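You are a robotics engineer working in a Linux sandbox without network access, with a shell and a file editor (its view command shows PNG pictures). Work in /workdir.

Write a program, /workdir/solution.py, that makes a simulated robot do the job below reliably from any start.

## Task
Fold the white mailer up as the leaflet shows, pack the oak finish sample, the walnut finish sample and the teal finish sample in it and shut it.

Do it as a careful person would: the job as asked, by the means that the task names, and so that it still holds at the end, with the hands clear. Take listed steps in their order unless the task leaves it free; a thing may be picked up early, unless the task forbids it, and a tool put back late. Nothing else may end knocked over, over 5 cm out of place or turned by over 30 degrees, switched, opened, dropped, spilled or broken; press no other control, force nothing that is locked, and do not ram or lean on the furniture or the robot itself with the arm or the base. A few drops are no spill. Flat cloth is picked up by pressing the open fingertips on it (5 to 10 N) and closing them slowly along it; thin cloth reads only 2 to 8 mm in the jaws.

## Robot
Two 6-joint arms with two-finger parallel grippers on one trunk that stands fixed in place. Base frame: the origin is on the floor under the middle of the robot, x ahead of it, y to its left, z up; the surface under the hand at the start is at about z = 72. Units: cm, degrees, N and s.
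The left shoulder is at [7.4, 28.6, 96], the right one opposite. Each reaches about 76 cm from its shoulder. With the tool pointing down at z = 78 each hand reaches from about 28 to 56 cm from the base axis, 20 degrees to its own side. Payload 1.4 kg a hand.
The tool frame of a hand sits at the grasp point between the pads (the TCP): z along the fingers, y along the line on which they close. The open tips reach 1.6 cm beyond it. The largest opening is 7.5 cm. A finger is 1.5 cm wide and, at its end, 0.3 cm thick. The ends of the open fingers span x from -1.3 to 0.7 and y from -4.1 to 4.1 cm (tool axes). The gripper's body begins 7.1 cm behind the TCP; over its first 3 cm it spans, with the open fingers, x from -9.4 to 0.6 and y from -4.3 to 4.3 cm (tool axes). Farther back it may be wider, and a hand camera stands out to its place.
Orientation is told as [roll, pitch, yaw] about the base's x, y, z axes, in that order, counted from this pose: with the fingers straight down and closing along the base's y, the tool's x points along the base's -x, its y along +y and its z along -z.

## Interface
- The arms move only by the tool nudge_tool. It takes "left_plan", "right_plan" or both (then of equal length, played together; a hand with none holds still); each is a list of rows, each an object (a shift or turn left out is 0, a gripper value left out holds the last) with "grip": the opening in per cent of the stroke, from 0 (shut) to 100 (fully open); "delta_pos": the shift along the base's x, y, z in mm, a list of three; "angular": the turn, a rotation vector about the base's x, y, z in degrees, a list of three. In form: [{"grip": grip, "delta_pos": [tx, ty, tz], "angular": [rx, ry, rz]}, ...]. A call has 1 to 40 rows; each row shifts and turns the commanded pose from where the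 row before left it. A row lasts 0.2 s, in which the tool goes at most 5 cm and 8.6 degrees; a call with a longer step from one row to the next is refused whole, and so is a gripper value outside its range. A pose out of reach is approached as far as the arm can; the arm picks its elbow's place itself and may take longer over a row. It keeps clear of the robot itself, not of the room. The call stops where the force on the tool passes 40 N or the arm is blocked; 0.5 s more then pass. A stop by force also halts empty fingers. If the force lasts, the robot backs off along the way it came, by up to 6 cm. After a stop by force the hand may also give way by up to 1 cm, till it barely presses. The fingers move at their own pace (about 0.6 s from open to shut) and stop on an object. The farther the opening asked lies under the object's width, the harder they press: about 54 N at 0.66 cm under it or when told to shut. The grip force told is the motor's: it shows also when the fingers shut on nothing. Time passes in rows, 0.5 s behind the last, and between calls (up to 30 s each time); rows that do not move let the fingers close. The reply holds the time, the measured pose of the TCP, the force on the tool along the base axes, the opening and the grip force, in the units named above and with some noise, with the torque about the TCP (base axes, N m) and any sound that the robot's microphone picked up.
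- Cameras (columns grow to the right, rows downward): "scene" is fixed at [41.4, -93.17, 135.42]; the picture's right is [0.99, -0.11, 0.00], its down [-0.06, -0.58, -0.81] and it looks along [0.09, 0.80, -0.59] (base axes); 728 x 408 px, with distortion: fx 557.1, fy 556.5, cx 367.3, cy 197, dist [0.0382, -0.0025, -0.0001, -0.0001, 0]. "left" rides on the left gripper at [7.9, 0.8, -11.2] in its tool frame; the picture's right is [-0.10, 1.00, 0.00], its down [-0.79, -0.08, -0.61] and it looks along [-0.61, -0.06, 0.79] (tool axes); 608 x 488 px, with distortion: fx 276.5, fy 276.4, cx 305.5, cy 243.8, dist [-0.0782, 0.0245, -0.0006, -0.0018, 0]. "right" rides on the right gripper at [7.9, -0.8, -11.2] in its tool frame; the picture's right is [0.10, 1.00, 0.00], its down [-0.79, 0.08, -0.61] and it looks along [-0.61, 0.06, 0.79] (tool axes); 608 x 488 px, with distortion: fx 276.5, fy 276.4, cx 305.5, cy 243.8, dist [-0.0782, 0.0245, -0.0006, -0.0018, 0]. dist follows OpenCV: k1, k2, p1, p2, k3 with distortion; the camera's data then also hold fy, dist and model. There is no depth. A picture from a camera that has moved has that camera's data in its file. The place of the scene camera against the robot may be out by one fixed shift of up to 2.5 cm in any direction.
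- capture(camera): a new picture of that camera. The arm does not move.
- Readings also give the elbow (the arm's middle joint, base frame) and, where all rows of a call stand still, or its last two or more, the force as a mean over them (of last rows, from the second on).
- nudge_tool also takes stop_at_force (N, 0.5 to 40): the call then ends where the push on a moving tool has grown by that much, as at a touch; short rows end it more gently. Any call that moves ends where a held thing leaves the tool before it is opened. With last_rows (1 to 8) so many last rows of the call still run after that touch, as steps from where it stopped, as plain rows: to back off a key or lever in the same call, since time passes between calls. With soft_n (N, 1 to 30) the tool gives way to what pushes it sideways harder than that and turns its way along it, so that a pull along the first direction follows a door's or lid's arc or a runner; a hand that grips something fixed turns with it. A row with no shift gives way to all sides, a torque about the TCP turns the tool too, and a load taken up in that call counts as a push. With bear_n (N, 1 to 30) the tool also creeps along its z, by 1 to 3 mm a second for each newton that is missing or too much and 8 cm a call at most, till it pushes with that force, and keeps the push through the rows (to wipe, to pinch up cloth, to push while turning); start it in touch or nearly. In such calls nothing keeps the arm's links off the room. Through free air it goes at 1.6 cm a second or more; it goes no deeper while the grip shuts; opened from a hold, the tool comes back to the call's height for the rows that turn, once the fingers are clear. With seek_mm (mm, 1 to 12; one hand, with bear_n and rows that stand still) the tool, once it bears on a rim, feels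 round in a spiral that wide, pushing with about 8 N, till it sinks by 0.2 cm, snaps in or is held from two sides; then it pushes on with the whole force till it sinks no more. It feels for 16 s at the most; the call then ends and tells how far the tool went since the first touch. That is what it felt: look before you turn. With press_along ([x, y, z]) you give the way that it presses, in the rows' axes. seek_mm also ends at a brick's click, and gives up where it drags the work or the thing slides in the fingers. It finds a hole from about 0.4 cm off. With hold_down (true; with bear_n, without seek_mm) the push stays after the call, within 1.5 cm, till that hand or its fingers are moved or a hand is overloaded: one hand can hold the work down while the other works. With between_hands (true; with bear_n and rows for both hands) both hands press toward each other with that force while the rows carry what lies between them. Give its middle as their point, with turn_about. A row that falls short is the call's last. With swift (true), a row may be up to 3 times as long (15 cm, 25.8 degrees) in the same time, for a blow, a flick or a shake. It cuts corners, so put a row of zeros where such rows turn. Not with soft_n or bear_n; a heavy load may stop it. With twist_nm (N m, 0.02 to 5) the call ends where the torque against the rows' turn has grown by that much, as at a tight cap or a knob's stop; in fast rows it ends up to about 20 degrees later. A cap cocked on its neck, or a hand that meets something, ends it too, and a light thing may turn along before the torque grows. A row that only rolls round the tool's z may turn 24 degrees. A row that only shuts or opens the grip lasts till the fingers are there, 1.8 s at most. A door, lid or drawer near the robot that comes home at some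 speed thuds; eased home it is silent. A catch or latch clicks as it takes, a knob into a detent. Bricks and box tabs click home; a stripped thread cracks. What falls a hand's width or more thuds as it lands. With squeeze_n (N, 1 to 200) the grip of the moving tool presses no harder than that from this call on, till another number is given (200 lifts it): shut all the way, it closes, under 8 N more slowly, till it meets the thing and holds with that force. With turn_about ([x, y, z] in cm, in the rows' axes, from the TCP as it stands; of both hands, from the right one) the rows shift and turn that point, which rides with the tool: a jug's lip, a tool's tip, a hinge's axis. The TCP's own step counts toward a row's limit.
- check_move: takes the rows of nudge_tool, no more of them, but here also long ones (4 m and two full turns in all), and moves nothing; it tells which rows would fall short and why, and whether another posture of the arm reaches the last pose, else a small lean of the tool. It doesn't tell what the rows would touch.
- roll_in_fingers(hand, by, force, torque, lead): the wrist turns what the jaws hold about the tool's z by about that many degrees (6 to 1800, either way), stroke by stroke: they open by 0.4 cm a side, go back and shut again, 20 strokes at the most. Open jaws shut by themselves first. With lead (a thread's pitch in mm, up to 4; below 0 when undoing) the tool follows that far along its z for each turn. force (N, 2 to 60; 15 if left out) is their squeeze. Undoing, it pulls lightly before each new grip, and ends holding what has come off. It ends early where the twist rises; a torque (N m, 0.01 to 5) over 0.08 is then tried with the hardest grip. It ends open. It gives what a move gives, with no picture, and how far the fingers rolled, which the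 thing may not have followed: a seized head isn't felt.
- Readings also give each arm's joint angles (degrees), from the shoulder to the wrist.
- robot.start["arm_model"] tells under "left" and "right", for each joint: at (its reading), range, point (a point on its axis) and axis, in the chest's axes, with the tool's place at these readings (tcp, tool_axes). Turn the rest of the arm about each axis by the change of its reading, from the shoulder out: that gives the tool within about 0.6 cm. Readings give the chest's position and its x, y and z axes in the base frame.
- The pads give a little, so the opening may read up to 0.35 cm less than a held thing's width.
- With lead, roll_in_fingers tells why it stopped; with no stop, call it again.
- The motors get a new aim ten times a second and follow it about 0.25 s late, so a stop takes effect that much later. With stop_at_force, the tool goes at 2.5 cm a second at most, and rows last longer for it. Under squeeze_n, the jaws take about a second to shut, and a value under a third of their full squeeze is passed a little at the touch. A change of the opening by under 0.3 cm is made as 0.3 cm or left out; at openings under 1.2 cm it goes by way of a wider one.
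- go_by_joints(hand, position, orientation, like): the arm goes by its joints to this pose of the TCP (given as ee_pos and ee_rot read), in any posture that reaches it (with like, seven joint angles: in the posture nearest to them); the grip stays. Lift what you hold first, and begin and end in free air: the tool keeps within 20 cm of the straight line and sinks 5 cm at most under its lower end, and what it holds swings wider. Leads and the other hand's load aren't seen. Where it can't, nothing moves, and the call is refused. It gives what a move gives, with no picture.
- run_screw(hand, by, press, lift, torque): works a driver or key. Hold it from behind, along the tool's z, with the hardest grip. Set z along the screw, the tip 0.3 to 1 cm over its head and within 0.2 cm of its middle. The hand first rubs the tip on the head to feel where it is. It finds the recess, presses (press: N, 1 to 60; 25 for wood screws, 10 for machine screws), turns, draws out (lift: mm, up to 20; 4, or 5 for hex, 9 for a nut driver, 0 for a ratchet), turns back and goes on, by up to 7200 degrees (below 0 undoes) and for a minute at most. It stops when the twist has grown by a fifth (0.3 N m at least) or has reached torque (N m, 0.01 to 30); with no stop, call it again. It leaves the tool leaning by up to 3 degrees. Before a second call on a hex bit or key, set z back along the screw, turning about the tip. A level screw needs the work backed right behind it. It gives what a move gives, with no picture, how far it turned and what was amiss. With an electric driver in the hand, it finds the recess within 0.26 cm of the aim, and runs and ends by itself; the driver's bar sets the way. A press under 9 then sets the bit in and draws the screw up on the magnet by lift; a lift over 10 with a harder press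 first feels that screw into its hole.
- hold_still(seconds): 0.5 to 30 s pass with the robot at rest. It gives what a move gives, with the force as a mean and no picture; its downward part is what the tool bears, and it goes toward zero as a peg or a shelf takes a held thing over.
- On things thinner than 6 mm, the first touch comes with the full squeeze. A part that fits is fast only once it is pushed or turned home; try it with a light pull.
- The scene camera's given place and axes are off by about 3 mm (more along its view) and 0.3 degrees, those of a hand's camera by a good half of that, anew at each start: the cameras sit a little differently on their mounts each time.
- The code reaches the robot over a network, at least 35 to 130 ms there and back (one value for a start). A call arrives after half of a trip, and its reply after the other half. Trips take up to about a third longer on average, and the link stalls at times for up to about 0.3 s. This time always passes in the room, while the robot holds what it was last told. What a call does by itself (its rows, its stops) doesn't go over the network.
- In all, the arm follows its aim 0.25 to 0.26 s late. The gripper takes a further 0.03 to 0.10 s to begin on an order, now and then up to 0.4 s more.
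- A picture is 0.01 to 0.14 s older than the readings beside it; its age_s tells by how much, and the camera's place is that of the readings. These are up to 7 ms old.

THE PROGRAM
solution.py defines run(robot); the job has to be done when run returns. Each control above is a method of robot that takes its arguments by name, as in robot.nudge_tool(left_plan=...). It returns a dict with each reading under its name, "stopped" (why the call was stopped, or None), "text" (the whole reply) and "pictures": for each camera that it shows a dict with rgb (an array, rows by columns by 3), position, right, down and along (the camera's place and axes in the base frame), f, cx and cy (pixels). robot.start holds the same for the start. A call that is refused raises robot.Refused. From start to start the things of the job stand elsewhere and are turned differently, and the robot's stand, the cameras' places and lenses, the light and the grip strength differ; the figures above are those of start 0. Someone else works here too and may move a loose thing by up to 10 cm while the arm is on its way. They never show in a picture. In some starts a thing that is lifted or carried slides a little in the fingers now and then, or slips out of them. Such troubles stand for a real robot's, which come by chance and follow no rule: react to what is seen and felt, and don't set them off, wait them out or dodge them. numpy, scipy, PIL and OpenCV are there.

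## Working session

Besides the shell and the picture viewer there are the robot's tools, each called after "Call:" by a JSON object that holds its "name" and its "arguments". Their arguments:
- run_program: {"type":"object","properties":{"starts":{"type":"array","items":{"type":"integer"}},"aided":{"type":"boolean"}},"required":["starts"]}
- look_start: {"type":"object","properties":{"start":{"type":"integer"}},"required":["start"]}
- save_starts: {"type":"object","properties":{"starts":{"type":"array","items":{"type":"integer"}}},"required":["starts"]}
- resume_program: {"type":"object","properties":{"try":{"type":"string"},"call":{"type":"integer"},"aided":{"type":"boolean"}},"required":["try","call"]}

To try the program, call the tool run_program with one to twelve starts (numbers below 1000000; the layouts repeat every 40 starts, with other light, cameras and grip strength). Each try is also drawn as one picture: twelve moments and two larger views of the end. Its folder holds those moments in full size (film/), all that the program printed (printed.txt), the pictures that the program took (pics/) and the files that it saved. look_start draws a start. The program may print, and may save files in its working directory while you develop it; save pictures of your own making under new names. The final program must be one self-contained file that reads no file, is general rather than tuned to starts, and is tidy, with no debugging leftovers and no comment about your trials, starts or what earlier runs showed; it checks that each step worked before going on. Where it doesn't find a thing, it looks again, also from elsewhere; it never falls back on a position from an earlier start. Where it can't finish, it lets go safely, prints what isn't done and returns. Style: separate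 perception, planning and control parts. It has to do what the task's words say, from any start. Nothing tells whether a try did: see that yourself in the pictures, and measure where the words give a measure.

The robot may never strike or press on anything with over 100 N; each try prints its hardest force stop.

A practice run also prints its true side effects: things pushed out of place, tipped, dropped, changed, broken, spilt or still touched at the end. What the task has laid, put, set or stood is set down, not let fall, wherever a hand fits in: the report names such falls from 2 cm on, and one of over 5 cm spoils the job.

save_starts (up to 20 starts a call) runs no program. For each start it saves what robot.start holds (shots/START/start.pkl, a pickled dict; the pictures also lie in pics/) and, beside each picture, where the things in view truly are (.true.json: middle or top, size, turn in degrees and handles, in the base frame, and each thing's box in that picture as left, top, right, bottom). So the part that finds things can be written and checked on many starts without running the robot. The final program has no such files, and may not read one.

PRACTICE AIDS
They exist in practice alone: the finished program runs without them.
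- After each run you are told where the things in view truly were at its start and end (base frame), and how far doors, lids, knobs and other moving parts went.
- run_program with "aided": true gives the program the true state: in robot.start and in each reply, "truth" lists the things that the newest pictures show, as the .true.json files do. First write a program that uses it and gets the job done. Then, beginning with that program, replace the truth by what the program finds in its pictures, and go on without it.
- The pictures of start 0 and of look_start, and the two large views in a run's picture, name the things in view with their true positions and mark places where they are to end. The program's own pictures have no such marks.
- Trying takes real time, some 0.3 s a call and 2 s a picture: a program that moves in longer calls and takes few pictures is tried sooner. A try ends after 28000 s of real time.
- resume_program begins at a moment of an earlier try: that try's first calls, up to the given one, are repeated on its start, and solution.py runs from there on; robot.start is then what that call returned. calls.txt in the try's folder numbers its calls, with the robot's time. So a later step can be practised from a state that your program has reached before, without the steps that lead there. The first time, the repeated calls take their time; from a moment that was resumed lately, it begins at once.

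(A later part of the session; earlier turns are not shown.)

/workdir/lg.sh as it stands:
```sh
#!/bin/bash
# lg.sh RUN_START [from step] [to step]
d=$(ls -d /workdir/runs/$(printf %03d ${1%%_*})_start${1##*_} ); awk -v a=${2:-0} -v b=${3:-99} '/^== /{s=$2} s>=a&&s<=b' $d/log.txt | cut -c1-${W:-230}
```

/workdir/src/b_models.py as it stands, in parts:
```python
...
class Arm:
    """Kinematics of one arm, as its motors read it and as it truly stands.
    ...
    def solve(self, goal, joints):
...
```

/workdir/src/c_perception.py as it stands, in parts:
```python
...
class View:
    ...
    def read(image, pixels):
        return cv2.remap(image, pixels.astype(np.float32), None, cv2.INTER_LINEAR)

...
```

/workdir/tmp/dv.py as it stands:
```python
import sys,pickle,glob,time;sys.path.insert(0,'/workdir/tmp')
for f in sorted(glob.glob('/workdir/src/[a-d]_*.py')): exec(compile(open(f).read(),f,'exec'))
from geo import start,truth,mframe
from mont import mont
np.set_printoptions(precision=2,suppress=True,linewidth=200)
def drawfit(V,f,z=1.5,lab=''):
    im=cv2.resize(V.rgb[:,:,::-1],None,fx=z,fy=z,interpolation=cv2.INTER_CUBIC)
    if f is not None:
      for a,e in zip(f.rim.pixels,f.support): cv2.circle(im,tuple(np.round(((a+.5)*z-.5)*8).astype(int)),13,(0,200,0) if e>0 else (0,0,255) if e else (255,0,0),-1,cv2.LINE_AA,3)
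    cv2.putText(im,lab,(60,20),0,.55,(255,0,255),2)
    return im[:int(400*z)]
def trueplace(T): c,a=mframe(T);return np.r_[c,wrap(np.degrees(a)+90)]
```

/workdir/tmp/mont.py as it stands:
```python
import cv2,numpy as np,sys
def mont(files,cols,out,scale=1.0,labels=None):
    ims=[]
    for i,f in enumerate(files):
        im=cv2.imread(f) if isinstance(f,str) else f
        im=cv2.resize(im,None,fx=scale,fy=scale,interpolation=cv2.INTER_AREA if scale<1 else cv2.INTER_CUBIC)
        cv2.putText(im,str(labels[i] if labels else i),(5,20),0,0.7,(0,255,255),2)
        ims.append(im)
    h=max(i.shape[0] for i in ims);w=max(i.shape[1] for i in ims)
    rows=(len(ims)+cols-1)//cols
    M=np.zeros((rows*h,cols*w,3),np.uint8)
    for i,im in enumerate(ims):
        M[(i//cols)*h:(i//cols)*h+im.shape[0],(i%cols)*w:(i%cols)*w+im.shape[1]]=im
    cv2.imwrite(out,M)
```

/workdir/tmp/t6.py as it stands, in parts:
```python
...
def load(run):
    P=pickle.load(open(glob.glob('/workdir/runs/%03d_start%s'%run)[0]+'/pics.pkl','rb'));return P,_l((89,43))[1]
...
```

```bash
cd /workdir && W=260 ./lg.sh 94_55 | sed -n 255,300p; sed -n 1,178p src/b_models.py | sed -n 75,178p
```

```text
== 15 ready_to_pack call 247
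463#248 let_go:1355 R[3.1 -9.6 2.5]l48 o0.9
464#249 let_go:1356 R[3.1 -9.4 2.5]l48 o3.0
465#250 let_go:1357 R[-0.7 -9.4 7.1]l48 o3.0
467#251 ready_to_:1720 R[-2.1 -17.1 11.8]l29 o7.5
== 16 keep_in_place call 251
== 17 pack('oak',) call 251
468#252 pack:1628 L[-6.9 12.1 19.1]l11 o7.5
471#253 close_in:1665 R[3. -37.3 11.5]l25 o7.5
SAMPLES 30 o[-0. 0.1 99.1] w[8.9 1.4 99.1]
472#255 pick:1696 R[2.8 -34.8 4.8]l35 o7.5
474#256 pick:1697 R[2.9 -34.8 3.5]l35e[0.4 -0. 1.4] o7.5
478#257 pick:1698 R[4. -34.4 3.5]l36e[1.5 0.4 1.4]
479#258 pick:1700 R[2.5 -34.6 5.3]l35
480#259 pick:1705 R[2.7 -34.7 7.9]l35 o7.4
482#260 close_in:1665 R[3.1 -37.3 9.8]l25 o7.4
SAMPLES 31 o[3.9 2.1 99.5] w[9.7 3. 99.6]
483#262 close_in:1665 R[7. -35.3 10.2]l25 o7.4
SAMPLES 32 o[-0.4 -0.2 99.4] w[5.4 0.6 99.7] t[14.8 2.1 99.4]
485#264 pick:1696 R[6. -33. 3.5]l34 o7.4
486#265 pick:1697 R[6.4 -32.6 3.4]l36e[0.4 0.3 2.7] o7.4
490#266 pick:1698 R[6.2 -32.1 3.4]l38e[0.3 0.8 2.8]
492#267 pick:1700 R[5.9 -32.7 3.8]l36
493#268 pick:1705 R[5.9 -32.9 6.4]l35 o7.4
495#269 close_in:1665 R[6.5 -35.4 11.2]l25 o7.4
SAMPLES 33 o[2.4 -0.6 95.1] w[7.6 -0.1 95.] t[14.4 1. 99.3]
496#271 pick:1696 R[8.5 -33.4 4.7]l35 o7.4
498#272 pick:1697 R[8.7 -33.4 3.4]l35e[0.4 0.1 1.3] o7.4
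502#273 pick:1698 R[8.8 -33.1 3.5]l36e[0.5 0.4 1.4] o0.1
503#274 pick:1700 R[8.3 -33.3 5.4]l36 o0.1
505#275 pick:1705 R[8.3 -33.4 7.9]l35 o7.4
506#276 close_in:1665 R[8.6 -35.9 9.9]l25 o7.4
SAMPLES 34 o[2.6 1.9 96.1] w[8.3 2.4 96.9] t[14.1 3.3 97.7]
507#278 close_in:1665 R[11.5 -33.9 10.4]l25 o7.4
SAMPLES 35 o[-0.2 -0.3 96.3] w[5.5 0.2 96.8] t[11.2 1.2 97.7]
509#280 pick:1696 R[10.9 -31.9 3.5]l35 o7.4
510#281 pick:1697 R[11.4 -31.6 3.4]l36e[0.7 0.3 2.8] o7.4
514#282 pick:1698 R[11.2 -31.1 3.4]l38e[0.5 0.7 2.8]
516#283 pick:1700 R[10.4 -31.7 3.7]l36e[-0.3 0.2 -0.5]
517#284 pick:1705 R[10.5 -31.9 6.3]l35 o7.5
!! TROUBLE the oak sample could not be picked up
== 17 RECOVER call 284
518#285 withdraw:1054 L[-6.8 12.1 19.3]l11 o7.5
520#286 withdraw:1056 L[-6.9 12. 19.2]l10 o7.5
521#287 let_go:1355 R[10.5 -32. 6.4]l35 o7.5
522#288 let_go:1356 R[10.5 -32. 6.4]l35 o7.5
SAMPLE = vec(8.0, 5.2, 1.6)
LABEL, LABEL_OFFSET = vec(5.0, 1.45), 1.17
BOARD = 1.4


# ---------------------------------------------------------------- model of an arm

TIP = vec(0, 0, 1.6)


def block(xs, ys, zs):
    return np.array([(x, y, z) for x in xs for y in ys for z in zs], float)


def hand_shapes(opening):
    """Convex parts of a gripper, in the tool's frame."""
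    fingers = [np.vstack([block((front, 0.65), (s * opening / 2, s * (opening / 2 + thick)), [z])
                          for z, front, thick in ((1.6, -0.6, 0.25), (-3.5, -5.2, 1.45), (-6.9, -6.5, 2.35))])
               for s in (1, -1)]
    return fingers + [block((-9.6, 0.6), (-4.6, 4.6), (-6.3, -10)), block((-7.4, -1.3), (-3, 3), (-10, -25))]


class Arm:
    """Kinematics of one arm, as its motors read it and as it truly stands.

    `error` holds what sets the two apart: six joint offsets, the shift and tilt of the
    arm's foot, and the shift and turn of the hand camera on its mount."""

    JOINTS = [0, 1, 3, 4, 5, 6]
    STIFFNESS = vec(80, 80, 80, 12, 10, 10)         # N m per radian, of the servos
    FLEX = vec(0, 0.03, 0.08, 0.5, 0.3, 0)          # degrees per N m, behind the motors
    MASSES = (1.3, 0.85, 0.46, 0.36, 0.55)          # kg, from the upper arm to the hand
    ERROR = np.r_[np.zeros(10), -0.7, np.zeros(7)]
    SPREAD = vec(0.8, 0.5, 0.5, 2.8, 2.5, 2.5, 1.2, 0.4, 0.3, 0.25, 0.3, 0.05,
                 0.2, 0.2, 0.2, 0.15, 0.15, 0.15)

    def __init__(self, model, chest):
        self.zero = np.array(model["at"])[self.JOINTS]
        self.limits = np.array(model["range"])[self.JOINTS]
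        self.points = np.array(model["point"])[self.JOINTS] + chest
        self.axes = [unit(model["axis"][j]) for j in self.JOINTS]
        axes = Rotation.from_matrix(np.array(model["tool_axes"]).T).as_matrix()
        self.tool = pose(axes, np.array(model["tcp"]) + chest)

    def chain(self, joints):
        """Pose of the tool, with a point on each joint's axis and these axes."""
        T, points, axes = np.eye(4), [], []
        for point, axis, angle in zip(self.points, self.axes, joints - self.zero):
            points.append(apply(T, point))
            axes.append(T[:3, :3] @ axis)
            T = T @ about(point, rot(axis, angle))
        return T @ self.tool, np.array(points), np.array(axes)

    def solve(self, goal, joints):
        for _ in range(30):
            T, points, axes = self.chain(joints)
            miss = np.r_[goal[:3, 3] - T[:3, 3], 0.35 * turn_vector(goal[:3, :3] @ T[:3, :3].T)]
            if np.linalg.norm(miss) < 0.005:
                break
            J = np.vstack([np.cross(axes, T[:3, 3] - points).T, 20 * axes.T])
            step = np.degrees(np.linalg.solve(J.T @ J + 0.5 * np.eye(6), J.T @ miss))
            joints = np.clip(joints + step * min(1, 25 / abs(step).max()), *self.limits.T)
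        return joints

    def torques(self, joints, force, point):
        _, points, axes = self.chain(joints)
        return np.cross(axes, point - points) @ force / 100

    def sag(self, joints):
        T, points, axes = self.chain(joints)
        centres = [*(points[1:-1] + points[2:]) / 2, apply(T, (-3, 0, -10))]
        return self.FLEX * sum(-0.0981 * mass * np.cross(axes, centre - points)[:, 2] * (np.arange(6) <= link)
                               for link, (mass, centre) in enumerate(zip(self.MASSES, centres), 1))

    def foot(self, error):
        middle = pose(p=self.points[0])
        return middle @ small_move(error[6:12]) @ inverse(middle)

    def true_tool(self, joints, error):
        return self.foot(error) @ self.chain(joints + error[:6])[0]

    def reach(self, goal, joints, error):
        """The true joint angles at a true pose of the tool; None if it is out of easy reach."""
        goal = inverse(self.foot(error)) @ goal
        true = self.solve(goal, joints + error[:6])
        easy = true[2] - error[2] > 32 and true[3] - error[3] < 82
        return true if easy and abs(self.chain(true)[0] - goal).max() < 0.02 else None

    def aim(self, goal, force, point, joints, error):
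        """The pose to command so that the tool truly stands at `goal` and presses with
        `force` at `point`; also the joint readings there. Where the arm would be stretched
        too far, the wrist leans toward the shoulder."""
        inward = unit(np.cross(Z, self.points[0] - point))
        for lean in range(0, 60, 3):
            true = self.reach(about(point, rot(inward, lean)) @ goal, joints, error)
            if true is not None:
                break
        else:
            raise Trouble("a pose is out of reach")
        torques = self.torques(true, force, point)
        joints = true - error[:6] - self.sag(true) + self.FLEX * torques
        return self.chain(joints + np.degrees(torques / self.STIFFNESS))[0], joints
```

```bash
cd /workdir && cat dev.py; W=200 ./lg.sh 94_44 | sed -n 1,120p
```

```text
# ================= development harness (not part of the final program)
import base64, inspect, pickle, time, traceback, zlib
np.set_printoptions(precision=1, suppress=True, linewidth=200)
_final_run = run


class Spy:
    def __init__(s, robot):
        s._r = robot; s.start = robot.start; s.Refused = robot.Refused; s.calls = 0; s.now = {}; s.T = {}; s.t = robot.start.get('t', 0)
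        s.note(robot.start); s.shown = {}; s.heard = ''
    def note(s, r):
        s.t = r.get('t', s.t); s.now = {t['name']: t for t in r.get('truth', [])}; s.T.update(s.now)
    def __getattr__(s, k):
        def f(**kw):
            r = getattr(s._r, k)(**kw); s.calls += 1; s.note(r); s.last = r; s.heard += r.get('text', '') + '\n'; return r
        return f
    def angles(s):
        o = {}
        for n, t in s.now.items():
            if 'now' in t: o[n.replace('white mailer ', '').replace('lid wing', 'wing').replace('tuck flap', 'tuck')] = t['now']
        return o
    def changes(s):
        o = []
        for n, a in sorted(s.angles().items()):
            if abs(a - s.shown.get(n, 0)) >= 1.5: s.shown[n] = a; o.append('%s=%.0f' % (short(n), a))
        return ' '.join(o)
    def place(s):
        m = s.now.get('white mailer')
        if not m: return None
        a = m['yaw']; v = [wrap(np.degrees(np.arctan2(t['axis'][1], t['axis'][0])) - a, 90) for t in s.now.values() if 'axis' in t and abs(t['axis'][2]) < .03]
        v = [x for x in v if abs(x) < .7]
        return np.r_[m['centre'][:2], wrap(a + 90 + (np.mean(v) if v else 0))]


def short(n): return n if ' ' not in n else ''.join(w[0] for w in n.split())
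def log(*a): print(' '.join(' '.join(str(x) for x in a).split()).replace('[ ', '[').replace(' ]', ']'), file=open('log.txt', 'a'))
def caller():
    for f in inspect.stack(0)[2:]:
        if isinstance(f.frame.f_locals.get('self'), Job) or f.function.startswith('x_'): return '%s:%d' % (f.function[:12], f.lineno)
def planar(T): return np.r_[T[:2, 3], np.degrees(np.arctan2(T[1, 0], T[0, 0]))]


def run(robot):
    spy = Spy(robot); job = Job(spy); H, E = job.hands, job.eyes; D = dict(G=None, pics=[], ck=[], i=0); first = 0; t0 = time.process_time()
    def true_place():
        p = spy.place()
        return None if p is None or D['G'] is None else planar(D['G'] @ on_table(p))
    def box_error(always=False):
        p = true_place()
        if p is None: return ''
        e = planar(inverse(H.frame) @ on_table(p)); t = spy.now['white mailer']['tilt']; d = e - D.get('e', 0 * e)
        if not always and np.hypot(d[0], d[1]) < .25 and abs(d[2]) < 1: return ' tilt%d' % t if t > 1 else ''
        D['e'] = e
        return 'B%s' % e + (' tilt%d' % t if t > 1 else '')
    move = H.move
    def logged_move(paths, *a, **kw):
        spy.heard = ''
        try: move(paths, *a, **kw)
        finally:
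            o = []
            for s in paths:
                e = H.frame[:3, :3].T @ (H.tip(s, WORLD) - apply(H.target[s].pose, TIP))
                o.append('%s%s%s%s%s' % (NAME[s][0].upper(), H.tip(s), 'l%.0f' % np.degrees(np.arccos(-H.tool(s)[2, 2])) if LEAN else '', 'e%s' % e if np.linalg.norm(e) > .55 else '', ' o%.1f' % H.opening(s) if H.opening(s) > .05 else ''))
            x = {l for l in spy.heard.split('\n') if any(k in l for k in ('heard', 'short by', 'stopped', 'left the')) and not l.startswith(('stops so', 'stopped: None'))}
            D['ck'].append(pickle.loads(pickle.dumps(dict(state(), step=None))))
            log('%.0f#%d' % (spy.t, spy.calls), caller(), *o, spy.changes(), box_error(), *[l[:150] for l in x])
    H.move = logged_move
    picture = E.picture
    def logged_picture(s):
        tr = job.tracker; o = picture(s); p = spy.last['pictures'].get(NAME[s])
        if p: D['pics'].append(dict(s=s, pic=dict(p, rgb=None), png=cv2.imencode('.png', np.asarray(p['rgb']))[1], joints=o[1], state=tr.state.copy(), cov=tr.covariance.copy(), angles=dict(tr.angles), truth=dict(spy.now), true_place=true_place(),
                               true_angles=dict(spy.shown, **spy.angles()), tools={h: (H.tool(h, WORLD), H.opening(h)) for h in NAME}, where=caller(), t=spy.t))
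        return o
    E.picture = logged_picture
    look = E.look
    def logged_look(s, loose=None, *a, **kw):
        if FAKE: return True
        fit = look(s, loose, *a, **kw); tr = job.tracker; A = spy.angles(); D['pics'][-1].update(loose=loose, args=(a, kw))
        log('  LOOK', len(D['pics']) - 1, NAME[s], 'share %.2f score %d' % (fit.share(), fit.score) if fit else 'FAILED', tr.place, box_error(True),
            *['%s %.0f/%s' % (short(n), tr.angles[n], '%.0f' % A[n] if n in A else '?') for n in dict.fromkeys([*(loose or ()), *[n for n in A if abs(A[n] - tr.angles[n]) > 8]])])
        if CHEAT and true_place() is not None:
            tr.angles.update(A); e = true_place() - tr.place
            if np.hypot(e[0], e[1]) > .6 or abs(wrap(e[2])) > 2.5: log('  CHEAT'); tr.state[:3] += np.r_[e[:2], wrap(e[2])]
            return fit or True
        return fit
    E.look = logged_look
    samples = E.samples
    def logged_samples(s, plane, span):
        o = samples(s, plane, span); D['pics'][-1].update(plane=plane, span=span); log('  SAMPLES', len(D['pics']) - 1, *['%s%s' % (k[0], v) for k, v in o.items()]); return o
    if not FAKE: E.samples = logged_samples
    sample_at = E.sample_at
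    def logged_at(s, top):
        o = sample_at(s, top); D['pics'][-1].update(top=top); log('  SAMPLE_AT', len(D['pics']) - 1, o); return o
    if not FAKE: E.sample_at = logged_at
    def state(): return dict(tr={k: v for k, v in job.tracker.__dict__.items() if k not in ('arms', 'expect')}, hands={k: v for k, v in H.__dict__.items() if k in ('command', 'grip', 'clicks')}, target={s: tuple(t) for s, t in H.target.items()},
                             job={k: v for k, v in job.__dict__.items() if k not in ('tracker', 'hands', 'eyes', 'stages', 'recover', 'origin')}, G=D['G'], calls=spy.calls, shown=spy.shown, reply={k: v for k, v in H.reply.items() if k not in ('pictures', 'truth', 'arm_model')}, model=MODEL or {k: robot.start[k] for k in ('arm_model', 'chest position')})
    if RESUME:
        st = RESUME; job.tracker.__dict__.update(st['tr'] | dict(arms=job.tracker.arms)); H.__dict__.update(st['hands']); H.target = {s: Target(*t) for s, t in st['target'].items()}
        job.__dict__.update(st['job']); job.board = job.board or list(job.samples.values()); job.site = job.tracker.place[:2] if job.site is None else job.site; job.tracker.angles.setdefault('base', 0.); D['G'] = st['G']; spy.calls = st['calls']; spy.shown = st['shown']; first = st['step'] or 0; H.reply = st['reply']
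    stages = job.stages(); count = [0]; index = iter(range(99))
    def wrapped(i, text, step):
        def f():
            if i == 1 and D['G'] is None and spy.place() is not None: D['G'] = H.frame @ inverse(on_table(spy.place()))
            if not any(c['step'] == i for c in D['ck']): D['ck'].append(pickle.loads(pickle.dumps(dict(state(), step=i))))
            log('==', i, text, 'call', spy.calls); D['i'] = i
            if i >= LAST: raise KeyboardInterrupt
            try: step()
            except Trouble as e: log('!! TROUBLE', e); raise
        return f
    def skipped(i, f):
        def g():
            if i >= first or count[0]: count[0] = count[0] or 1; f()
        return g
    def dress(step): i = next(index); return skipped(i, wrapped(i, getattr(step, 'func', step).__name__ + str(getattr(step, 'args', '')), step))
    job.stages = lambda: (st._replace(steps=[dress(x) for x in st.steps]) for st in stages)
    recover = job.recover
    def logged_recover():
        log('== %d RECOVER call %d' % (D['i'], spy.calls)); count[0] += 1
        if count[0] > MAXREC + 1: raise KeyboardInterrupt
        try: recover()
        except Trouble as e: log('!! TROUBLE', e); raise
    job.recover = logged_recover
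    real = Job; globals()['Job'] = type('J', (), dict(__new__=lambda c, r: job)); globals()['caller'].__globals__['Job0'] = real
    try:
        if FAKE: robot.attach(job, globals())
        if EXPERIMENT: EXPERIMENT(job, spy)
        else: _final_run(robot)
    except KeyboardInterrupt: pass
    except Trouble as e: log('!! TROUBLE', e)
    except Exception: log(traceback.format_exc()); print(traceback.format_exc()[-500:])
    finally:
        log('END t %.0f cpu %.0f' % (spy.t, time.process_time() - t0), *['%s=%.0f' % (short(n), a) for n, a in spy.shown.items()])
        pickle.dump(D['pics'], open('pics.pkl', 'wb')); pickle.dump(D['ck'], open('ck.pkl', 'wb'))


def caller():
    f = inspect.currentframe().f_back.f_back
    while f:
        if type(f.f_locals.get('self')).__name__ == 'Job' and f.f_code.co_name not in ('see', '<lambda>') or f.f_code.co_name.startswith('x_'): return '%s:%d' % (f.f_code.co_name[:9], f.f_lineno)
        f = f.f_back


LEAN = True; FAKE = False; CHEAT = False; RESUME = None; MODEL = None; LAST = 99; MAXREC = 2; EXPERIMENT = None
== 0 survey call 0
LOOK 0 left share 0.97 score 239 [37.2 22. 10.8]
3#2 survey:1080 L[-5.4 9.3 20.]l8 o7.5 R[-9.3 -10.2 20.1]l9 o7.5
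LOOK 1 left share 0.96 score 211 [37.3 21.9 9.5]
LOOK 2 right share 0.97 score 195 [33.5 23. 6.7]
6#5 survey:1080 L[-0.4 10. 13.9]l42 o7.5 R[-3.5 -15.7 13.8]l41 o7.5
LOOK 3 left share 0.95 score 180 [35.4 22.2 8.9]
LOOK 4 right share 0.99 score 183 [35.3 22. 8.5]
9#8 survey:1080 L[2.4 11.7 18.6]l15 o7.5 R[-1.7 -16.1 19.1]l15 o7.5
LOOK 5 left share 0.98 score 161 [35.3 22. 8.5]
LOOK 6 right share 0.98 score 185 [35.3 22. 8.5]
12#11 survey:1080 L[-4.7 9.6 21.1]l15 o7.5 R[-8.1 -12. 21.1]l14 o7.5
LOOK 7 left share 0.97 score 187 [35.3 22. 8.5]
LOOK 8 right share 0.98 score 208 [35.3 22. 8.6]
16#14 find_samp:1092 R[-8.9 -41.2 22.9]l0 o7.5
SAMPLES 9 t[4.9 0.7 75.7] w[-3.8 2.9 75.4] o[-12.5 5.2 75.5]
== 1 turn_blank call 15
19#16 stroke:1127 L[4.7 9.6 2.1]l12 R[-4.6 -9.2 1.9]l12
22#17 stroke:1128 L[4.7 9.6 0.5]l12 R[-4.8 -9.5 0.1]l12
26#18 stroke:1129 L[2.9 -1.3 0.5]l11e[0.6 0.1 0.2] R[4.5 -22.6 -0.1]l11e[-1.2 -0.5 -0.4] B[2.2 -10. 24.8]
28#19 stroke:1135 L[2.7 -1.9 0.5]l12e[0.7 -0.4 0.2] R[5.4 -23.2 -0.1]l10e[-0.8 -1.3 -0.4] B[2.5 -10.4 27.7]
29#20 stroke:1135 L[2.7 -1.8 0.4]l13e[0.9 -0.6 0.1] R[5.5 -23. -0.1]l9e[-0.8 -1.6 -0.4]
30#21 stroke:1135 L[2.4 -1.7 0.5]l13e[0.9 -0.7 0.2] R[6.4 -22.3 -0.]l10e[0.1 -1.4 -0.3] B[2.6 -10.3 29.7]
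32#22 stroke:1137 L[2.1 -1.4 1.6]l12 R[5. -22.6 0.9]l11e[-0.7 -0.4 -0.9]
34#23 see_blank:1144 L[3.1 13.6 19.1]l10 o7.5 R[-13.4 -3.7 19.1]l11 o7.5 B[-0.4 2. -6.4]
LOOK 10 left share 0.97 score 157 [39.5 12. 37.9] B[-0. 0.2 0.]
LOOK 11 right share 0.98 score 193 [39.4 12.1 38.] B[0. 0.1 -0.1]
36#26 stroke:1127 L[9.3 5.3 2.1]l12 R[-9.2 -5.3 1.8]l12
39#27 stroke:1128 L[9.2 5.2 0.4]l12 R[-9.5 -5.2 0.]l12
41#28 stroke:1129 L[4.7 7. 0.5]l13e[1.3 -1.2 0.2] R[-4.5 -11.7 -0.]l10e[-2.2 0.3 -0.3] B[-0.8 -1. 20.]
43#29 stroke:1135 L[2.5 8.5 0.5]l13 R[-0.1 -12.7 -0.]l13e[1. -0.6 -0.3] B[-0.9 -0.7 31.6]
45#30 stroke:1135 L[2.3 8.7 0.4]l13e[-1. -0. 0.1] R[0.2 -12.6 -0.1]l15e[2.5 -0.9 -0.4]
46#31 stroke:1135 L[2.5 8.8 0.4]l14e[-1.4 0.3 0.1] R[-0.7 -12.2 -0.]l16e[2.8 -0.8 -0.3] B[-1.2 -0.7 29.8]
48#32 stroke:1137 L[3. 8.1 1.7]l13 R[-2.9 -12. 1.1]l11e[-0.6 -0.1 -0.7]
50#33 see_blank:1144 L[10.9 8.9 18.9]l10 o7.5 R[-12.8 5. 19.7]l11e[-0. -0.4 0.7] o7.5 B[-0.5 2.2 -14.8]
LOOK 12 left share 0.98 score 173 [38.9 10.8 67.9] B[-0.1 0.1 -0.1]
LOOK 13 right share 0.96 score 154 [38.8 10.8 67.9] B[-0. 0.1 -0.1]
52#36 stroke:1127 L[9.9 2.1 2.1]l12 R[-10.3 -2.1 2.]l12
54#37 stroke:1128 L[10. 2.3 0.4]l12 R[-10.6 -2. 0.]l12e[-0.4 0.4 -0.3]
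57#38 stroke:1129 L[9.9 2.3 0.4]l13e[-0.2 -1.2 0.1] R[-9.9 -5.5 0.]l11e[-1.9 1.9 -0.3] B[0. -0.1 1.7]
59#39 stroke:1135 L[9.9 3.6 0.4]l13e[-0.2 -0.5 0.1] R[-7. -9. -0.]l12e[-0. -0.7 -0.3] B[0.4 -0.1 7.7]
60#40 stroke:1135 L[9.9 3.6 0.4]l13 R[-6.6 -8.7 0.]l13e[0.8 -1.2 -0.3]
62#41 stroke:1135 L[9.8 3.9 0.5]l13 R[-6.6 -8.3 0.1]l15e[1.6 -1.4 -0.2] B[0.3 0.2 7.7]
63#42 stroke:1137 L[9.9 3.6 1.6]l12 R[-8.3 -7.4 1.2]l11e[-0.4 -0. -0.6]
65#43 see_blank:1144 L[11.5 7.9 18.8]l10 o7.5 R[-12.7 6.4 18.5]l10e[-0.2 0.3 -0.5] o7.5 B[-0.1 2.3 -10.3]
LOOK 14 left share 0.98 score 197 [38.9 11.1 75.5] B[-0. 0.2 0.1]
LOOK 15 right share 0.96 score 153 [38.9 11. 75.5] B[0. 0.2 0.1]
== 2 stand_back_wall call 45
68#46 stand_bac:1182 L[10. -0. 8.5]l55 R[-14. -3.3 14.1]l10
69#47 stand_bac:1183 L[10.1 -0.1 2.1]l55
72#48 stand_bac:1183 L[10.2 -0. 0.5]l55
74#49 lift_edge:1216 R[-9.3 -4.5 2.2]l11 o7.5
75#50 lift_edge:1217 R[-9.5 -4.3 0.6]l11 o7.5
77#51 lift_edge:1218 R[-8.7 -4.3 0.6]l10 o7.5 L[10.1 -0. 0.5]l55
80#52 lift_edge:1220 R[-0.8 -4.4 12.7]l17e[3.1 -0. 0.1] o7.5 bw=3 tilt3
81#53 lift_edge:1222 R[-5.2 -4.1 12.6]l8e[-1.2 0.2 0.] o7.5 L[10.3 -0. 0.5]l55 tilt3
82#54 lift_edge:1224 R[-14.2 -3.5 13.5]l9e[-0.2 -0. -0.5] o7.5 tilt3
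LOOK 16 right share 0.93 score 72 [38.9 10.9 75.4] B[0.1 0.2 0.2] tilt3 base 3/?
84#56 lift_edge:1216 R[-9.4 -3.4 2.7]l14 o7.5 tilt3
86#57 lift_edge:1217 R[-9.4 -3.3 0.9]l14 o7.5 tilt3
88#58 lift_edge:1218 R[-9.2 -3.4 0.9]l13e[-0.6 -0.1 -0.] o7.5 L[9.9 -0.1 1.1]l57e[-0.4 -0.1 0.7] tilt3 stopped in row 8 (right hand): the arm was blocked (hand on something outside); the commanded pos
!! TROUBLE stopped in row 8 (right hand): the arm was blocked (hand on something outside); the commanded pose is now the measured one
== 2 RECOVER call 58
89#59 let_go:1355 L[10.1 -0.2 0.6]l56e[0.2 -0.1 -0.5] tilt3
91#60 let_go:1356 L[9.4 -0.3 1.8]l59e[-0.5 -0.1 0.7] o3.0 tilt3
92#61 let_go:1357 L[14.3 0.2 4.3]l55e[0.2 -0.1 -1.1] o3.0 B[0.5 0.3 -0.4] tilt3
95#62 withdraw:1054 L[-4.4 10. 15.9]l53e[0.6 -0. -1.1] o3.0 tilt3
98#63 withdraw:1056 L[-6.6 12.3 18.]l8e[0.4 0.3 -1.] o7.5 tilt3
100#64 let_go:1355 R[-7.8 -4.1 1.2]l17e[0.8 -0.4 0.2] o7.5 tilt3
101#65 let_go:1356 R[-7.8 -4.1 1.2]l17e[0.8 -0.4 0.2] o7.5 tilt3
102#66 let_go:1357 R[-8.4 -3.4 7.9]l17e[1.3 -0.2 0.6] o7.5 bw=5 tilt4
104#67 withdraw:1054 R[-7.4 -10. 17.3]l19e[1. 0. 0.3] o7.5 tilt5
107#68 withdraw:1056 R[-4.1 -13.6 18.]l22e[2.9 -1.6 -1.] o7.5 tilt5 right hand out of reach, approached as far as the arm can: row 14 (row 14: the arm can't take that pose from this posture; short by 
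108#69 withdraw:1054 R[-5.5 -12.9 18.9]l21e[-0.5 0.7 1.] o7.5 tilt5
110#70 withdraw:1056 R[-7.7 -11.4 20.3]l15e[-0.7 0.6 1.3] o7.5 tilt5
LOOK 17 left share 0.97 score 178 [38.8 11.5 75.6] B[0.2 0.1 -0.] tilt5 base 5/? bw -1/5 fw -0/-0 lid 0/?
LOOK 18 right share 0.98 score 207 [39.2 11.7 75.6] B[-0.2 0.5 -0.] tilt5 base 6/? bw -0/? fw -1/-0 lid -1/?
== 1 turn_blank call 72
== 2 stand_back_wall call 72
117#73 stand_bac:1182 L[10.4 0.2 8.4]l55 R[-16. -1.4 14.]l14e[-2. 2.1 0.] tilt5
118#74 stand_bac:1183 L[10.4 0.3 2.]l55 tilt5
121#75 stand_bac:1183 L[10.6 -0.1 0.5]l55 tilt5
122#76 lift_edge:1216 R[-11.1 -2.3 2.4]l14e[-1.7 2.1 0.5] o7.5 tilt5
124#77 lift_edge:1217 R[-11.4 -2.3 0.5]l14e[-2. 2.1 0.4] o7.5 tilt5
126#78 lift_edge:1218 R[-9. -2.5 0.9]l17e[-0.5 1.9 0.3] o7.5 L[10.5 -0.1 0.5]l55 tilt4
128#79 lift_edge:1220 R[-3.9 -2.5 12.1]l18e[-0.1 1.8 -0.5] o7.5 bw=42 fw=6 B[1.3 0.4 -0.] tilt43
130#80 lift_edge:1222 R[-7.3 -2.1 12.3]l11e[-3.3 2.2 -0.2] o7.5 L[10.6 -0.1 0.5]l55 bw=10 fw=1 B[-0.2 0.5 -0.] tilt10
131#81 lift_edge:1224 R[-16.1 -1.4 14.4]l14e[-2.1 2.1 0.4] o7.5 tilt10
LOOK 19 right share 0.93 score 73 [39. 11.6 75.4] B[0.1 0.3 0.2] tilt10 base 10/? bw -0/10
134#83 stand_bac:1185 R[-11.3 -3.6 1.2]l42e[-0.6 -0.1 0.3] tilt10
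137#84 stand_bac:1187 R[2. -3.4 11.1]l47e[-0.8 0.1 -0.5] bw=73 B[4.1 0.3 0.2] tilt74
138#85 stand_bac:1188 R[5.5 -3.5 12.8]l49e[0.6 0. 1.3] bw=90 B[5.7 0.3 0.2] tilt91
139#86 stand_bac:1188 R[7.9 -3.1 10.9]l47e[0.4 0.4 0.8] bw=103 B[7. 0.3 0.2] tilt103
140#87 stand_bac:1188 R[10. -3.2 10.2]l46e[0.6 0.3 1.3] bw=114 B[8. 0.3 0.2] tilt114
141#88 stand_bac:1188 R[11.9 -3.2 9.1]l45e[1. 0.3 1.5] bw=124 B[8.9 0.3 0.2] tilt125
141#89 stand_bac:1188 R[12.3 -3.2 7.8]l44e[0.8 0.3 1.1] bw=130 B[9.4 0.3 0.2] tilt131
151#91 stand_bac:1190 R[0.6 -3.4 11.5]l49 bw=76 B[4.3 0.2 0.2] tilt77
154#92 stand_bac:1191 L[5.9 0.2 12.9]l50 bw=73 B[4. 0.3 0.2] tilt73
158#93 stand_bac:1193 L[0.2 0.1 1.5]l23e[-0.2 0.1 0.8] R[-9.8 -3. 0.8]l42e[-0.3 0.5 -0.1] bw=62 fw=4 B[1.3 0.5 1.3] tilt9
161#94 stand_bac:1195 L[0.7 -0. 0.4]l23 fw=12 B[1.8 0.4 1.4]
== 3 fold_front_wall call 94
LOOK 20 right FAILED [39.2 12.2 75.4] B[1.1 0.4 1.4] bw 62/62 fw 12/12
162#96 fold_fron:1245 R[-11. -2.9 -0.1]l40e[-0.8 0.6 -0.9] fw=8
164#97 fold_fron:1246 R[-10.7 -2.9 2.1]l38e[-0.7 0.6 -0.7] fw=15 tilt3 stopped in row 5 (right hand): the arm was blocked (hand on something outside); the commanded pose is now the measured one
!! TROUBLE stopped in row 5 (right hand): the arm was blocked (hand on something outside); the commanded pose is now the measured one
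== 3 RECOVER call 97
165#98 let_go:1355 R[-10.5 -3. 2.2]l39 fw=16 B[1.4 0.5 2.] tilt3
167#99 let_go:1356 R[-10.9 -3. 1.9]l38 o3.0 fw=25 B[1.9 0.5 2.5] tilt2
168#100 let_go:1357 R[-12.8 -2.9 8.4]l41e[1. -0.4 0.9] o3.0 fw=12
170#101 withdraw:1054 R[-11.7 -10.3 18.1]l44e[1.1 -0.3 1.1] o3.0
173#102 withdraw:1056 R[-4.8 -13.5 18.5]l23e[2.2 -1.5 -0.5] o7.5 right hand out of reach, approached as far as the arm can: row 15 (row 15: the arm can't take that pose from this posture; short by 0.5
175#103 withdraw:1054 R[-7.2 -11.8 18.6]l21e[-2.2 1.7 0.] o7.5 stopped in row 2 (right hand): the arm was blocked; the commanded pose is now the measured one
176#104 withdraw:1054 R[-7. -12. 19.5]l22e[0.3 -0.2 0.9] o7.5
178#105 withdraw:1056 R[-6.7 -12.3 19.7]l21e[0.3 -0.3 0.7] o7.5
179#106 let_go:1355 L[-0. -0.4 0.7]l23
180#107 let_go:1356 L[-0.7 -0.4 1.2]l25e[-0.7 -0.1 0.5] o3.0
182#108 let_go:1357 L[1.6 -0.3 6.6]l24 o3.0
184#109 withdraw:1054 L[-4.9 10. 26.8]l24 o3.0
188#110 withdraw:1056 L[-7.1 11.9 18.9]l10 o7.5
LOOK 21 left share 0.96 score 127 [39.6 14.3 78.2] B[-0. 0.3 -0.3] base 0/? bw 62/? fw 12/12 lid -1/?
```

```bash
cd /workdir && cat > tmp/j44.py <<'E'
exec(open('/workdir/tmp/dv.py').read())
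np.set_printoptions(precision=1,suppress=True,linewidth=200)
ck=pickle.load(open('/workdir/runs/094_start44/ck.pkl','rb'));M=ck[0]['model']
arm=Arm(M['arm_model']['right'],np.array(M['chest position'],float));print(arm.limits.T)
for c in ck:
    if c['step'] is None and (43<=c['calls']<=83 or 94<=c['calls']<=125):
        r=c['reply'];j=np.array(r['right_joint angles'])[Arm.JOINTS];cj=arm.solve(c['hands']['command'][-1],j)
        print(c['calls'],j,cj-j,np.array(r['right_ee_pos']),np.array(r['right_ee_rot']),np.array(r['right_force']), [l[:330] for l in r['text'].split('\n') if 'short' in l or 'stopped in' in l])
E
python tmp/j44.py
```

```text
[[-148.  -88.    2.  -88.    2. -118.]
 [ 173.  118.  175.   88.  178.  118.]]
43 [43.6 25.7 83.6 51.8 87.  30.4] [-0.1 -0.1 -0.8  0.3  0.1 -0.4] [34.8  1.7 93.6] [ 12.4 -14.8  12.1] [ 0.  -0.3 -0.7] []
46 [34.3 28.2 91.3 41.4 86.9 59.9] [-0.2  0.2 -0.1  0.   0.2  0.2] [40.1 -1.  89.2] [ 18.1  -6.9 -26.1] [2.3 0.7 0. ] []
47 [34.2 28.2 91.3 41.4 86.9 59.9] [-0.1  0.2 -0.1  0.   0.2  0.2] [40.1 -1.1 89.2] [ 18.1  -6.9 -26.2] [-0.8 -0.8  0.1] []
48 [34.2 28.2 91.3 41.4 86.9 59.9] [-0.1  0.2 -0.1  0.   0.2  0.2] [40.1 -1.1 89.2] [ 18.1  -6.9 -26.2] [ 0.6 -0.5  0.2] []
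49 [38.3 46.1 90.4 22.4 90.5 67.1] [ 0.2  0.   0.4 -0.   0.3  0.2] [42.3  3.6 77.6] [ 19.4  -8.4 -30.4] [-0.2 -0.4  0.5] []
50 [38.4 47.8 91.5 19.7 90.5 67.2] [ 0.1  0.7 -0.2 -0.1  0.3  0.1] [42.   3.6 76. ] [ 19.3  -8.4 -30.4] [-0.8 -1.1  2.8] []
51 [39.  49.1 88.7 20.5 90.2 67.1] [ 1.6  0.2 -1.4 -7.1 -3.9  2. ] [42.5  4.7 76.2] [ 20.1  -8.5 -29.6] [-1.7 -7.9  1.7] []
52 [43.4 47.4 63.4 41.9 88.8 71.7] [ 0.2  0.8 -1.2  0.5 -0.7  0.5] [43.8 11.9 88.9] [ 26.5  -7.3 -29.8] [-1.  -2.  -0.1] []
53 [42.2 46.8 62.9 51.8 92.5 71. ] [-0.1 -0.3  0.2 -0.2  0.2 -0.2] [42.7  7.9 88. ] [ 16.8  -8.2 -30.4] [-1.2 -0.9 -0.8] []
54 [34.  29.2 91.  41.7 87.3 60.3] [ 0.1 -0.8  0.2 -0.3 -0.2 -0.2] [40.3 -1.4 88.6] [ 17.1  -6.6 -26.9] [-1.4  0.  -0.5] []
56 [38.2 42.  97.8 15.9 88.  67.4] [ 0.3  0.5  0.3 -0.4  0.4  0.2] [41.1  3.5 78.3] [ 23.2  -7.4 -30.2] [ 0.7 -0.6  0.7] []
57 [38.4 44.5 98.2 13.2 88.1 67.5] [ 0.1  0.5  0.3 -0.7  0.3  0.1] [41.   3.7 76.5] [ 23.1  -7.4 -30.2] [ 0.5 -0.4  0.3] []
58 [38.8 45.1 96.6 14.6 89.  66.8] [ 0.   0.1 -0.   0.1 -0.   0. ] [41.1  3.8 76.4] [ 22.2  -8.2 -29.4] [0.6 0.  0. ] ['stopped in row 8 (right hand): the arm was blocked (hand on something outside); the commanded pose is now the measured one']
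59 [38.8 45.1 96.6 13.3 88.7 66.8] [ 0.   0.1 -0.   1.4  0.3  0. ] [41.5  4.2 76.7] [ 23.5  -8.5 -29.5] [-0.3  0.6 -1.1] []
60 [38.8 45.1 96.6 13.3 88.7 66.9] [ 0.   0.1 -0.   1.4  0.3 -0.1] [41.5  4.2 76.7] [ 23.6  -8.5 -29.5] [-0.7 -0.4 -0.6] []
61 [38.8 45.1 96.6 13.3 88.7 66.9] [ 0.   0.1 -0.   1.4  0.3 -0.1] [41.5  4.2 76.7] [ 23.6  -8.5 -29.5] [-0.1 -0.4 -0.6] []
62 [38.8 45.1 96.6 13.3 88.7 66.9] [ 0.   0.1 -0.   1.4  0.3 -0.1] [41.5  4.3 76.7] [ 23.7  -8.5 -29.5] [0.6 0.  0.3] []
63 [38.9 45.1 96.6 13.2 88.7 66.9] [-0.1  0.1 -0.   1.5  0.3 -0.1] [41.5  4.3 76.7] [ 23.7  -8.5 -29.5] [-0.2 -0.6 -0.5] []
64 [39.  45.1 96.6 11.3 88.4 67.3] [-0.1 -0.   0.   1.9  0.3 -0.4] [42.   5.  77.1] [ 25.7  -8.8 -29.9] [ 0.2 -0.1  0.3] []
65 [39.  45.1 96.6 11.3 88.4 67.3] [-0.1  0.   0.   1.9  0.3 -0.4] [42.   5.  77.1] [ 25.7  -8.8 -29.9] [ 0.3  0.7 -0.7] []
66 [38.9 35.2 96.6 21.  87.8 67.2] [-0.5 -0.2  1.   1.3  0.8 -0.8] [41.1  4.3 83.7] [ 26.1  -8.4 -29.7] [ 0.4 -0.9 -1.9] []
67 [32.6 38.6 69.  43.9 84.7 61.3] [-0.3  0.1 -0.1  1.8  1.2 -0.5] [47.8  3.1 93.2] [ 27.7  -9.1 -29.6] [-1.7 -1.1  0. ] []
68 [ 38.   59.4  27.5  62.8  81.2 -39.4] [-0.   0.2 -0.3  0.2  0.  -0.1] [52.   5.6 94. ] [-14.3 -28.2  83.4] [-14.2  -9.9  -7. ] ["right hand out of reach, approached as far as the arm can: row 14 (row 14: the arm can't take that pose from this posture; short by 0.4 cm and 4.0 degrees)"]
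69 [ 37.7  55.2  33.3  62.8  81.1 -40.2] [-0.3 -0.6  3.3 -4.1 -0.1  0.2] [51.   4.5 94.8] [-13.4 -27.1  83.4] [-1.4 -1.  -0.4] []
70 [ 39.4  52.1  35.3  69.1  84.6 -50.2] [-0.6 -0.9  4.5 -5.1 -1.3 -0.6] [48.9  3.  95.9] [-15.3 -18.7  93.3] [2.  0.3 0.1] []
73 [32.6 24.3 97.9 38.2 81.3 59.1] [ 2.2  5.6 -9.3  4.3  5.6  1.5] [38.4 -1.9 89.4] [ 21.2  -2.8 -25.5] [1.2 0.7 0.7] []
74 [32.6 24.4 97.9 38.2 81.3 59.1] [ 2.2  5.5 -9.3  4.3  5.6  1.5] [38.4 -1.9 89.4] [ 21.1  -2.8 -25.5] [0.4 0.5 0.4] []
75 [32.6 24.4 97.9 38.2 81.3 59.1] [ 2.2  5.5 -9.3  4.3  5.6  1.5] [38.4 -1.9 89.4] [ 21.1  -2.8 -25.5] [ 0.3  0.1 -0.5] []
76 [37.6 41.6 98.8 16.4 85.6 66.8] [  1.4   5.9 -11.    7.6   5.1   0.8] [40.4  3.2 78.3] [ 23.1  -5.2 -29.4] [ 1.  -0.4  1.6] []
77 [37.4 44.2 99.2 13.9 85.6 66.8] [  1.6   5.6 -10.9   7.4   5.1   0.8] [40.4  3.  76.3] [ 22.6  -5.  -29.5] [-0.4  0.8 -0.1] []
78 [38.4 45.5 96.5 11.7 83.8 67.7] [  2.6   5.2 -12.3   3.4   2.4   1.8] [41.1  5.4 77.1] [ 26.6  -4.4 -28.9] [ 0.7 -4.1 -0.1] []
79 [42.1 41.3 75.1 35.9 84.6 71.3] [  1.9   9.3 -17.4   8.7   3.4   1.2] [42.  10.3 88.8] [ 27.9  -4.  -28.9] [-1.6 -3.1 -0.1] []
80 [41.4 39.8 75.4 43.7 87.6 70.7] [  1.    9.1 -16.9  10.1   4.9   0.3] [40.9  7.2 88.5] [ 20.6  -4.7 -29.7] [-1.7 -1.   0.4] []
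81 [32.5 23.6 98.1 38.4 81.6 59.4] [ 2.3  6.3 -9.5  4.1  5.3  1.2] [38.4 -2.  89.8] [ 21.3  -3.1 -26.1] [1.  1.4 0.4] []
83 [ 30.   40.6 125.7 -33.1  69.1  63.2] [ 0.8  0.9 -0.8 -0.2  0.3  0.8] [40.2  0.9 77.5] [ 49.9  -6.3 -27. ] [-0.3 -3.3  1.1] []
94 [ 32.   42.4 123.4 -31.9  70.6  64.4] [ 0.2  0.1 -0.8 -0.5 -0.4  0.8] [40.1  2.2 76.8] [ 48.9  -5.9 -26.8] [-0.5 -0.9 -2. ] []
96 [ 32.1  43.1 123.3 -32.2  70.6  64.4] [ 0.2 -0.6 -0.9 -1.2 -0.8  0.9] [40.   2.2 76.4] [ 48.7  -5.8 -26.7] [-1.3 -1.4 -1.6] []
97 [ 32.6  39.  121.  -23.4  70.9  63.6] [-0.  -0.  -0.1  0.1  0.   0.1] [40.   2.6 78.4] [ 46.4  -5.3 -25.7] [-0.1 -1.  -0.6] ['stopped in row 5 (right hand): the arm was blocked (hand on something outside); the commanded pose is now the measured one']
98 [ 32.6  39.  121.  -24.   70.9  63.7] [-0.  -0.   0.   0.7 -0.  -0.1] [40.1  2.7 78.5] [ 47.   -5.6 -25.7] [-0.1 -0.6 -1.6] []
99 [ 32.6  39.  121.5 -24.   71.7  63.7] [-0.   0.  -0.5  0.7 -0.8 -0.1] [40.   2.4 78.2] [ 46.2  -5.8 -26.2] [-0.7 -1.3 -1.2] []
100 [ 29.6  25.6 125.9 -16.1  68.   61.4] [-0.  -0.   0.6  1.8  1.3 -0.6] [39.3  0.2 84.5] [ 48.4  -5.8 -25.3] [ 0.4  0.1 -0.7] []
101 [ 22.9  24.  102.5   8.6  62.6  55.5] [-0.4  0.2  0.2  2.6  1.5 -0.7] [46.6 -1.  94.1] [ 50.6  -7.5 -24.7] [-0.9 -1.3  1.2] []
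102 [ 38.4  60.7  23.5  65.1  79.4 -44.9] [-0.   0.   0.   0.1 -0.  -0. ] [51.9  6.3 94.8] [-16.3 -28.2  90.3] [-9.9 -7.3 -4.8] ["right hand out of reach, approached as far as the arm can: row 15 (row 15: the arm can't take that pose from this posture; short by 0.5 cm and 7.0 degrees)"]
103 [ 38.4  51.1  41.   60.5  79.7 -45.2] [-0.1  0.  -0.   0.1 -0.   0. ] [49.7  4.5 94.6] [-13.7 -25.9  89.2] [2.9 1.8 1.3] ['stopped in row 2 (right hand): the arm was blocked; the commanded pose is now the measured one']
104 [ 38.4  49.9  41.4  59.7  79.7 -45.2] [ 0.   1.2 -0.4  0.9 -0.  -0. ] [49.9  4.7 95.7] [-15.2 -27.   89.9] [1.  0.  0.4] []
105 [ 39.6  48.7  43.4  57.9  82.7 -50.1] [ 0.2  1.3 -1.1  1.7  0.4  0.2] [50.1  4.9 96. ] [-20.  -23.9  96. ] [ 0.7  0.9 -0.1] []
106 [ 39.6  48.7  43.4  57.9  82.7 -50.1] [ 0.1  0.2 -0.1  0.6  0.1  0.1] [50.1  4.9 96. ] [-20.  -23.9  95.9] [0.9 1.8 0.3] []
107 [ 39.6  48.7  43.4  57.9  82.7 -50.1] [ 0.1  0.2 -0.1  0.6  0.1  0.1] [50.1  4.9 96. ] [-20.  -23.9  96. ] [1.4 0.5 0.5] []
108 [ 39.6  48.7  43.4  57.9  82.7 -50.1] [ 0.1  0.2 -0.1  0.6  0.1  0.1] [50.1  4.9 96. ] [-20.  -23.9  96. ] [-0.5 -0.1 -0.3] []
109 [ 39.6  48.7  43.5  57.9  82.7 -50.1] [ 0.1  0.2 -0.2  0.6  0.1  0.1] [50.1  4.9 96. ] [-20.  -23.9  96. ] [0.9 0.6 0. ] []
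110 [ 39.6  48.6  43.5  57.9  82.7 -50.1] [ 0.1  0.3 -0.2  0.6  0.1  0.1] [50.1  4.9 96. ] [-20.  -23.9  96. ] [0.3 1.  0.2] []
113 [34.3 35.8 82.2 40.6 82.7 17.5] [-0.6 -0.   1.2 -1.  -1.2  0. ] [42.6 -0.9 87.5] [ 13.5 -18.2  16.1] [0.9 1.  0.8] []
114 [34.3 35.8 82.2 40.6 82.7 17.5] [-0.6 -0.   1.2 -1.  -1.2  0. ] [42.6 -0.9 87.5] [ 13.5 -18.2  16.1] [ 0.4  0.2 -0.7] []
115 [34.3 35.8 82.2 40.5 82.7 17.5] [-0.6 -0.   1.2 -0.9 -1.2  0. ] [42.6 -0.9 87.5] [ 13.5 -18.2  16.1] [0.  1.2 0. ] []
116 [ 31.8  43.5 118.4 -26.7  70.3  62.2] [ 0.3  1.8 -0.7 -2.8 -1.8  0.4] [41.4  2.9 76.9] [ 47.8  -6.7 -25.2] [-1.3 -1.7 -0.3] []
117 [ 32.5  43.6 116.4 -23.   71.7  62.5] [ 1.2  1.7 -1.2 -5.5 -2.9  1.4] [41.5  3.2 76.7] [ 45.7  -6.4 -25.4] [-2.1 -8.   2.6] []
118 [ 33.2  40.2 112.8 -14.7  72.   61.9] [-0.  0. -0. -0. -0.  0.] [41.9  4.  79.3] [ 44.5  -6.3 -24.4] [-0.1 -1.1 -0.6] ['stopped in row 5 (right hand): the arm was blocked (hand on something outside); the commanded pose is now the measured one']
119 [ 33.3  40.2 112.8 -15.7  72.   61.9] [-0.1 -0.   0.   1.1 -0.   0. ] [42.1  4.2 79.5] [ 45.3  -6.8 -24.4] [ 0.7 -1.9 -0.3] []
120 [ 33.2  40.2 112.7 -14.7  72.1  61.6] [-0.   0.   0.1  0.1 -0.1  0.3] [41.9  4.  79.2] [ 44.4  -6.6 -24.3] [ 0.  -2.5 -1.1] []
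121 [ 31.2  27.8 116.9  -7.7  69.6  59.8] [-0.7 -0.   0.8  1.5  1.  -0.4] [41.   2.1 85.5] [ 46.4  -7.1 -23.6] [ 0.7  0.7 -1.1] []
122 [25.9 28.2 93.6 13.7 65.4 55.3] [-0.7  0.7  0.4  2.5  1.  -1.1] [47.8  1.6 94.7] [ 49.   -8.9 -23.3] [-2.4 -0.9 -0.2] []
123 [ 38.1  61.6  23.6  65.   76.9 -32. ] [ 0.   0.1 -0.3  0.1  0.1 -0. ] [50.6  6.9 93.8] [ -6.6 -31.7  75.5] [-10.2  -7.9  -5.9] ["right hand out of reach, approached as far as the arm can: row 13 (row 13: the arm can't take that pose from this posture; short by 0.4 cm and 7.0 degrees)"]
124 [ 38.2  54.2  40.5  55.   77.1 -31.9] [ 0.   0.2 -0.4  0.2  0.1  0. ] [50.1  6.6 92.7] [ -7.  -32.   75.6] [2.1 1.4 0. ] ['stopped in row 2 (right hand): the arm was blocked; the commanded pose is now the measured one']
125 [ 38.2  52.5  39.   54.5  77.1 -31.9] [-0.   2.  -0.1  1.9 -0.  -0. ] [50.7  7.  95.2] [ -9.6 -34.9  77. ] [ 1.  -0.1 -0.7] []
```

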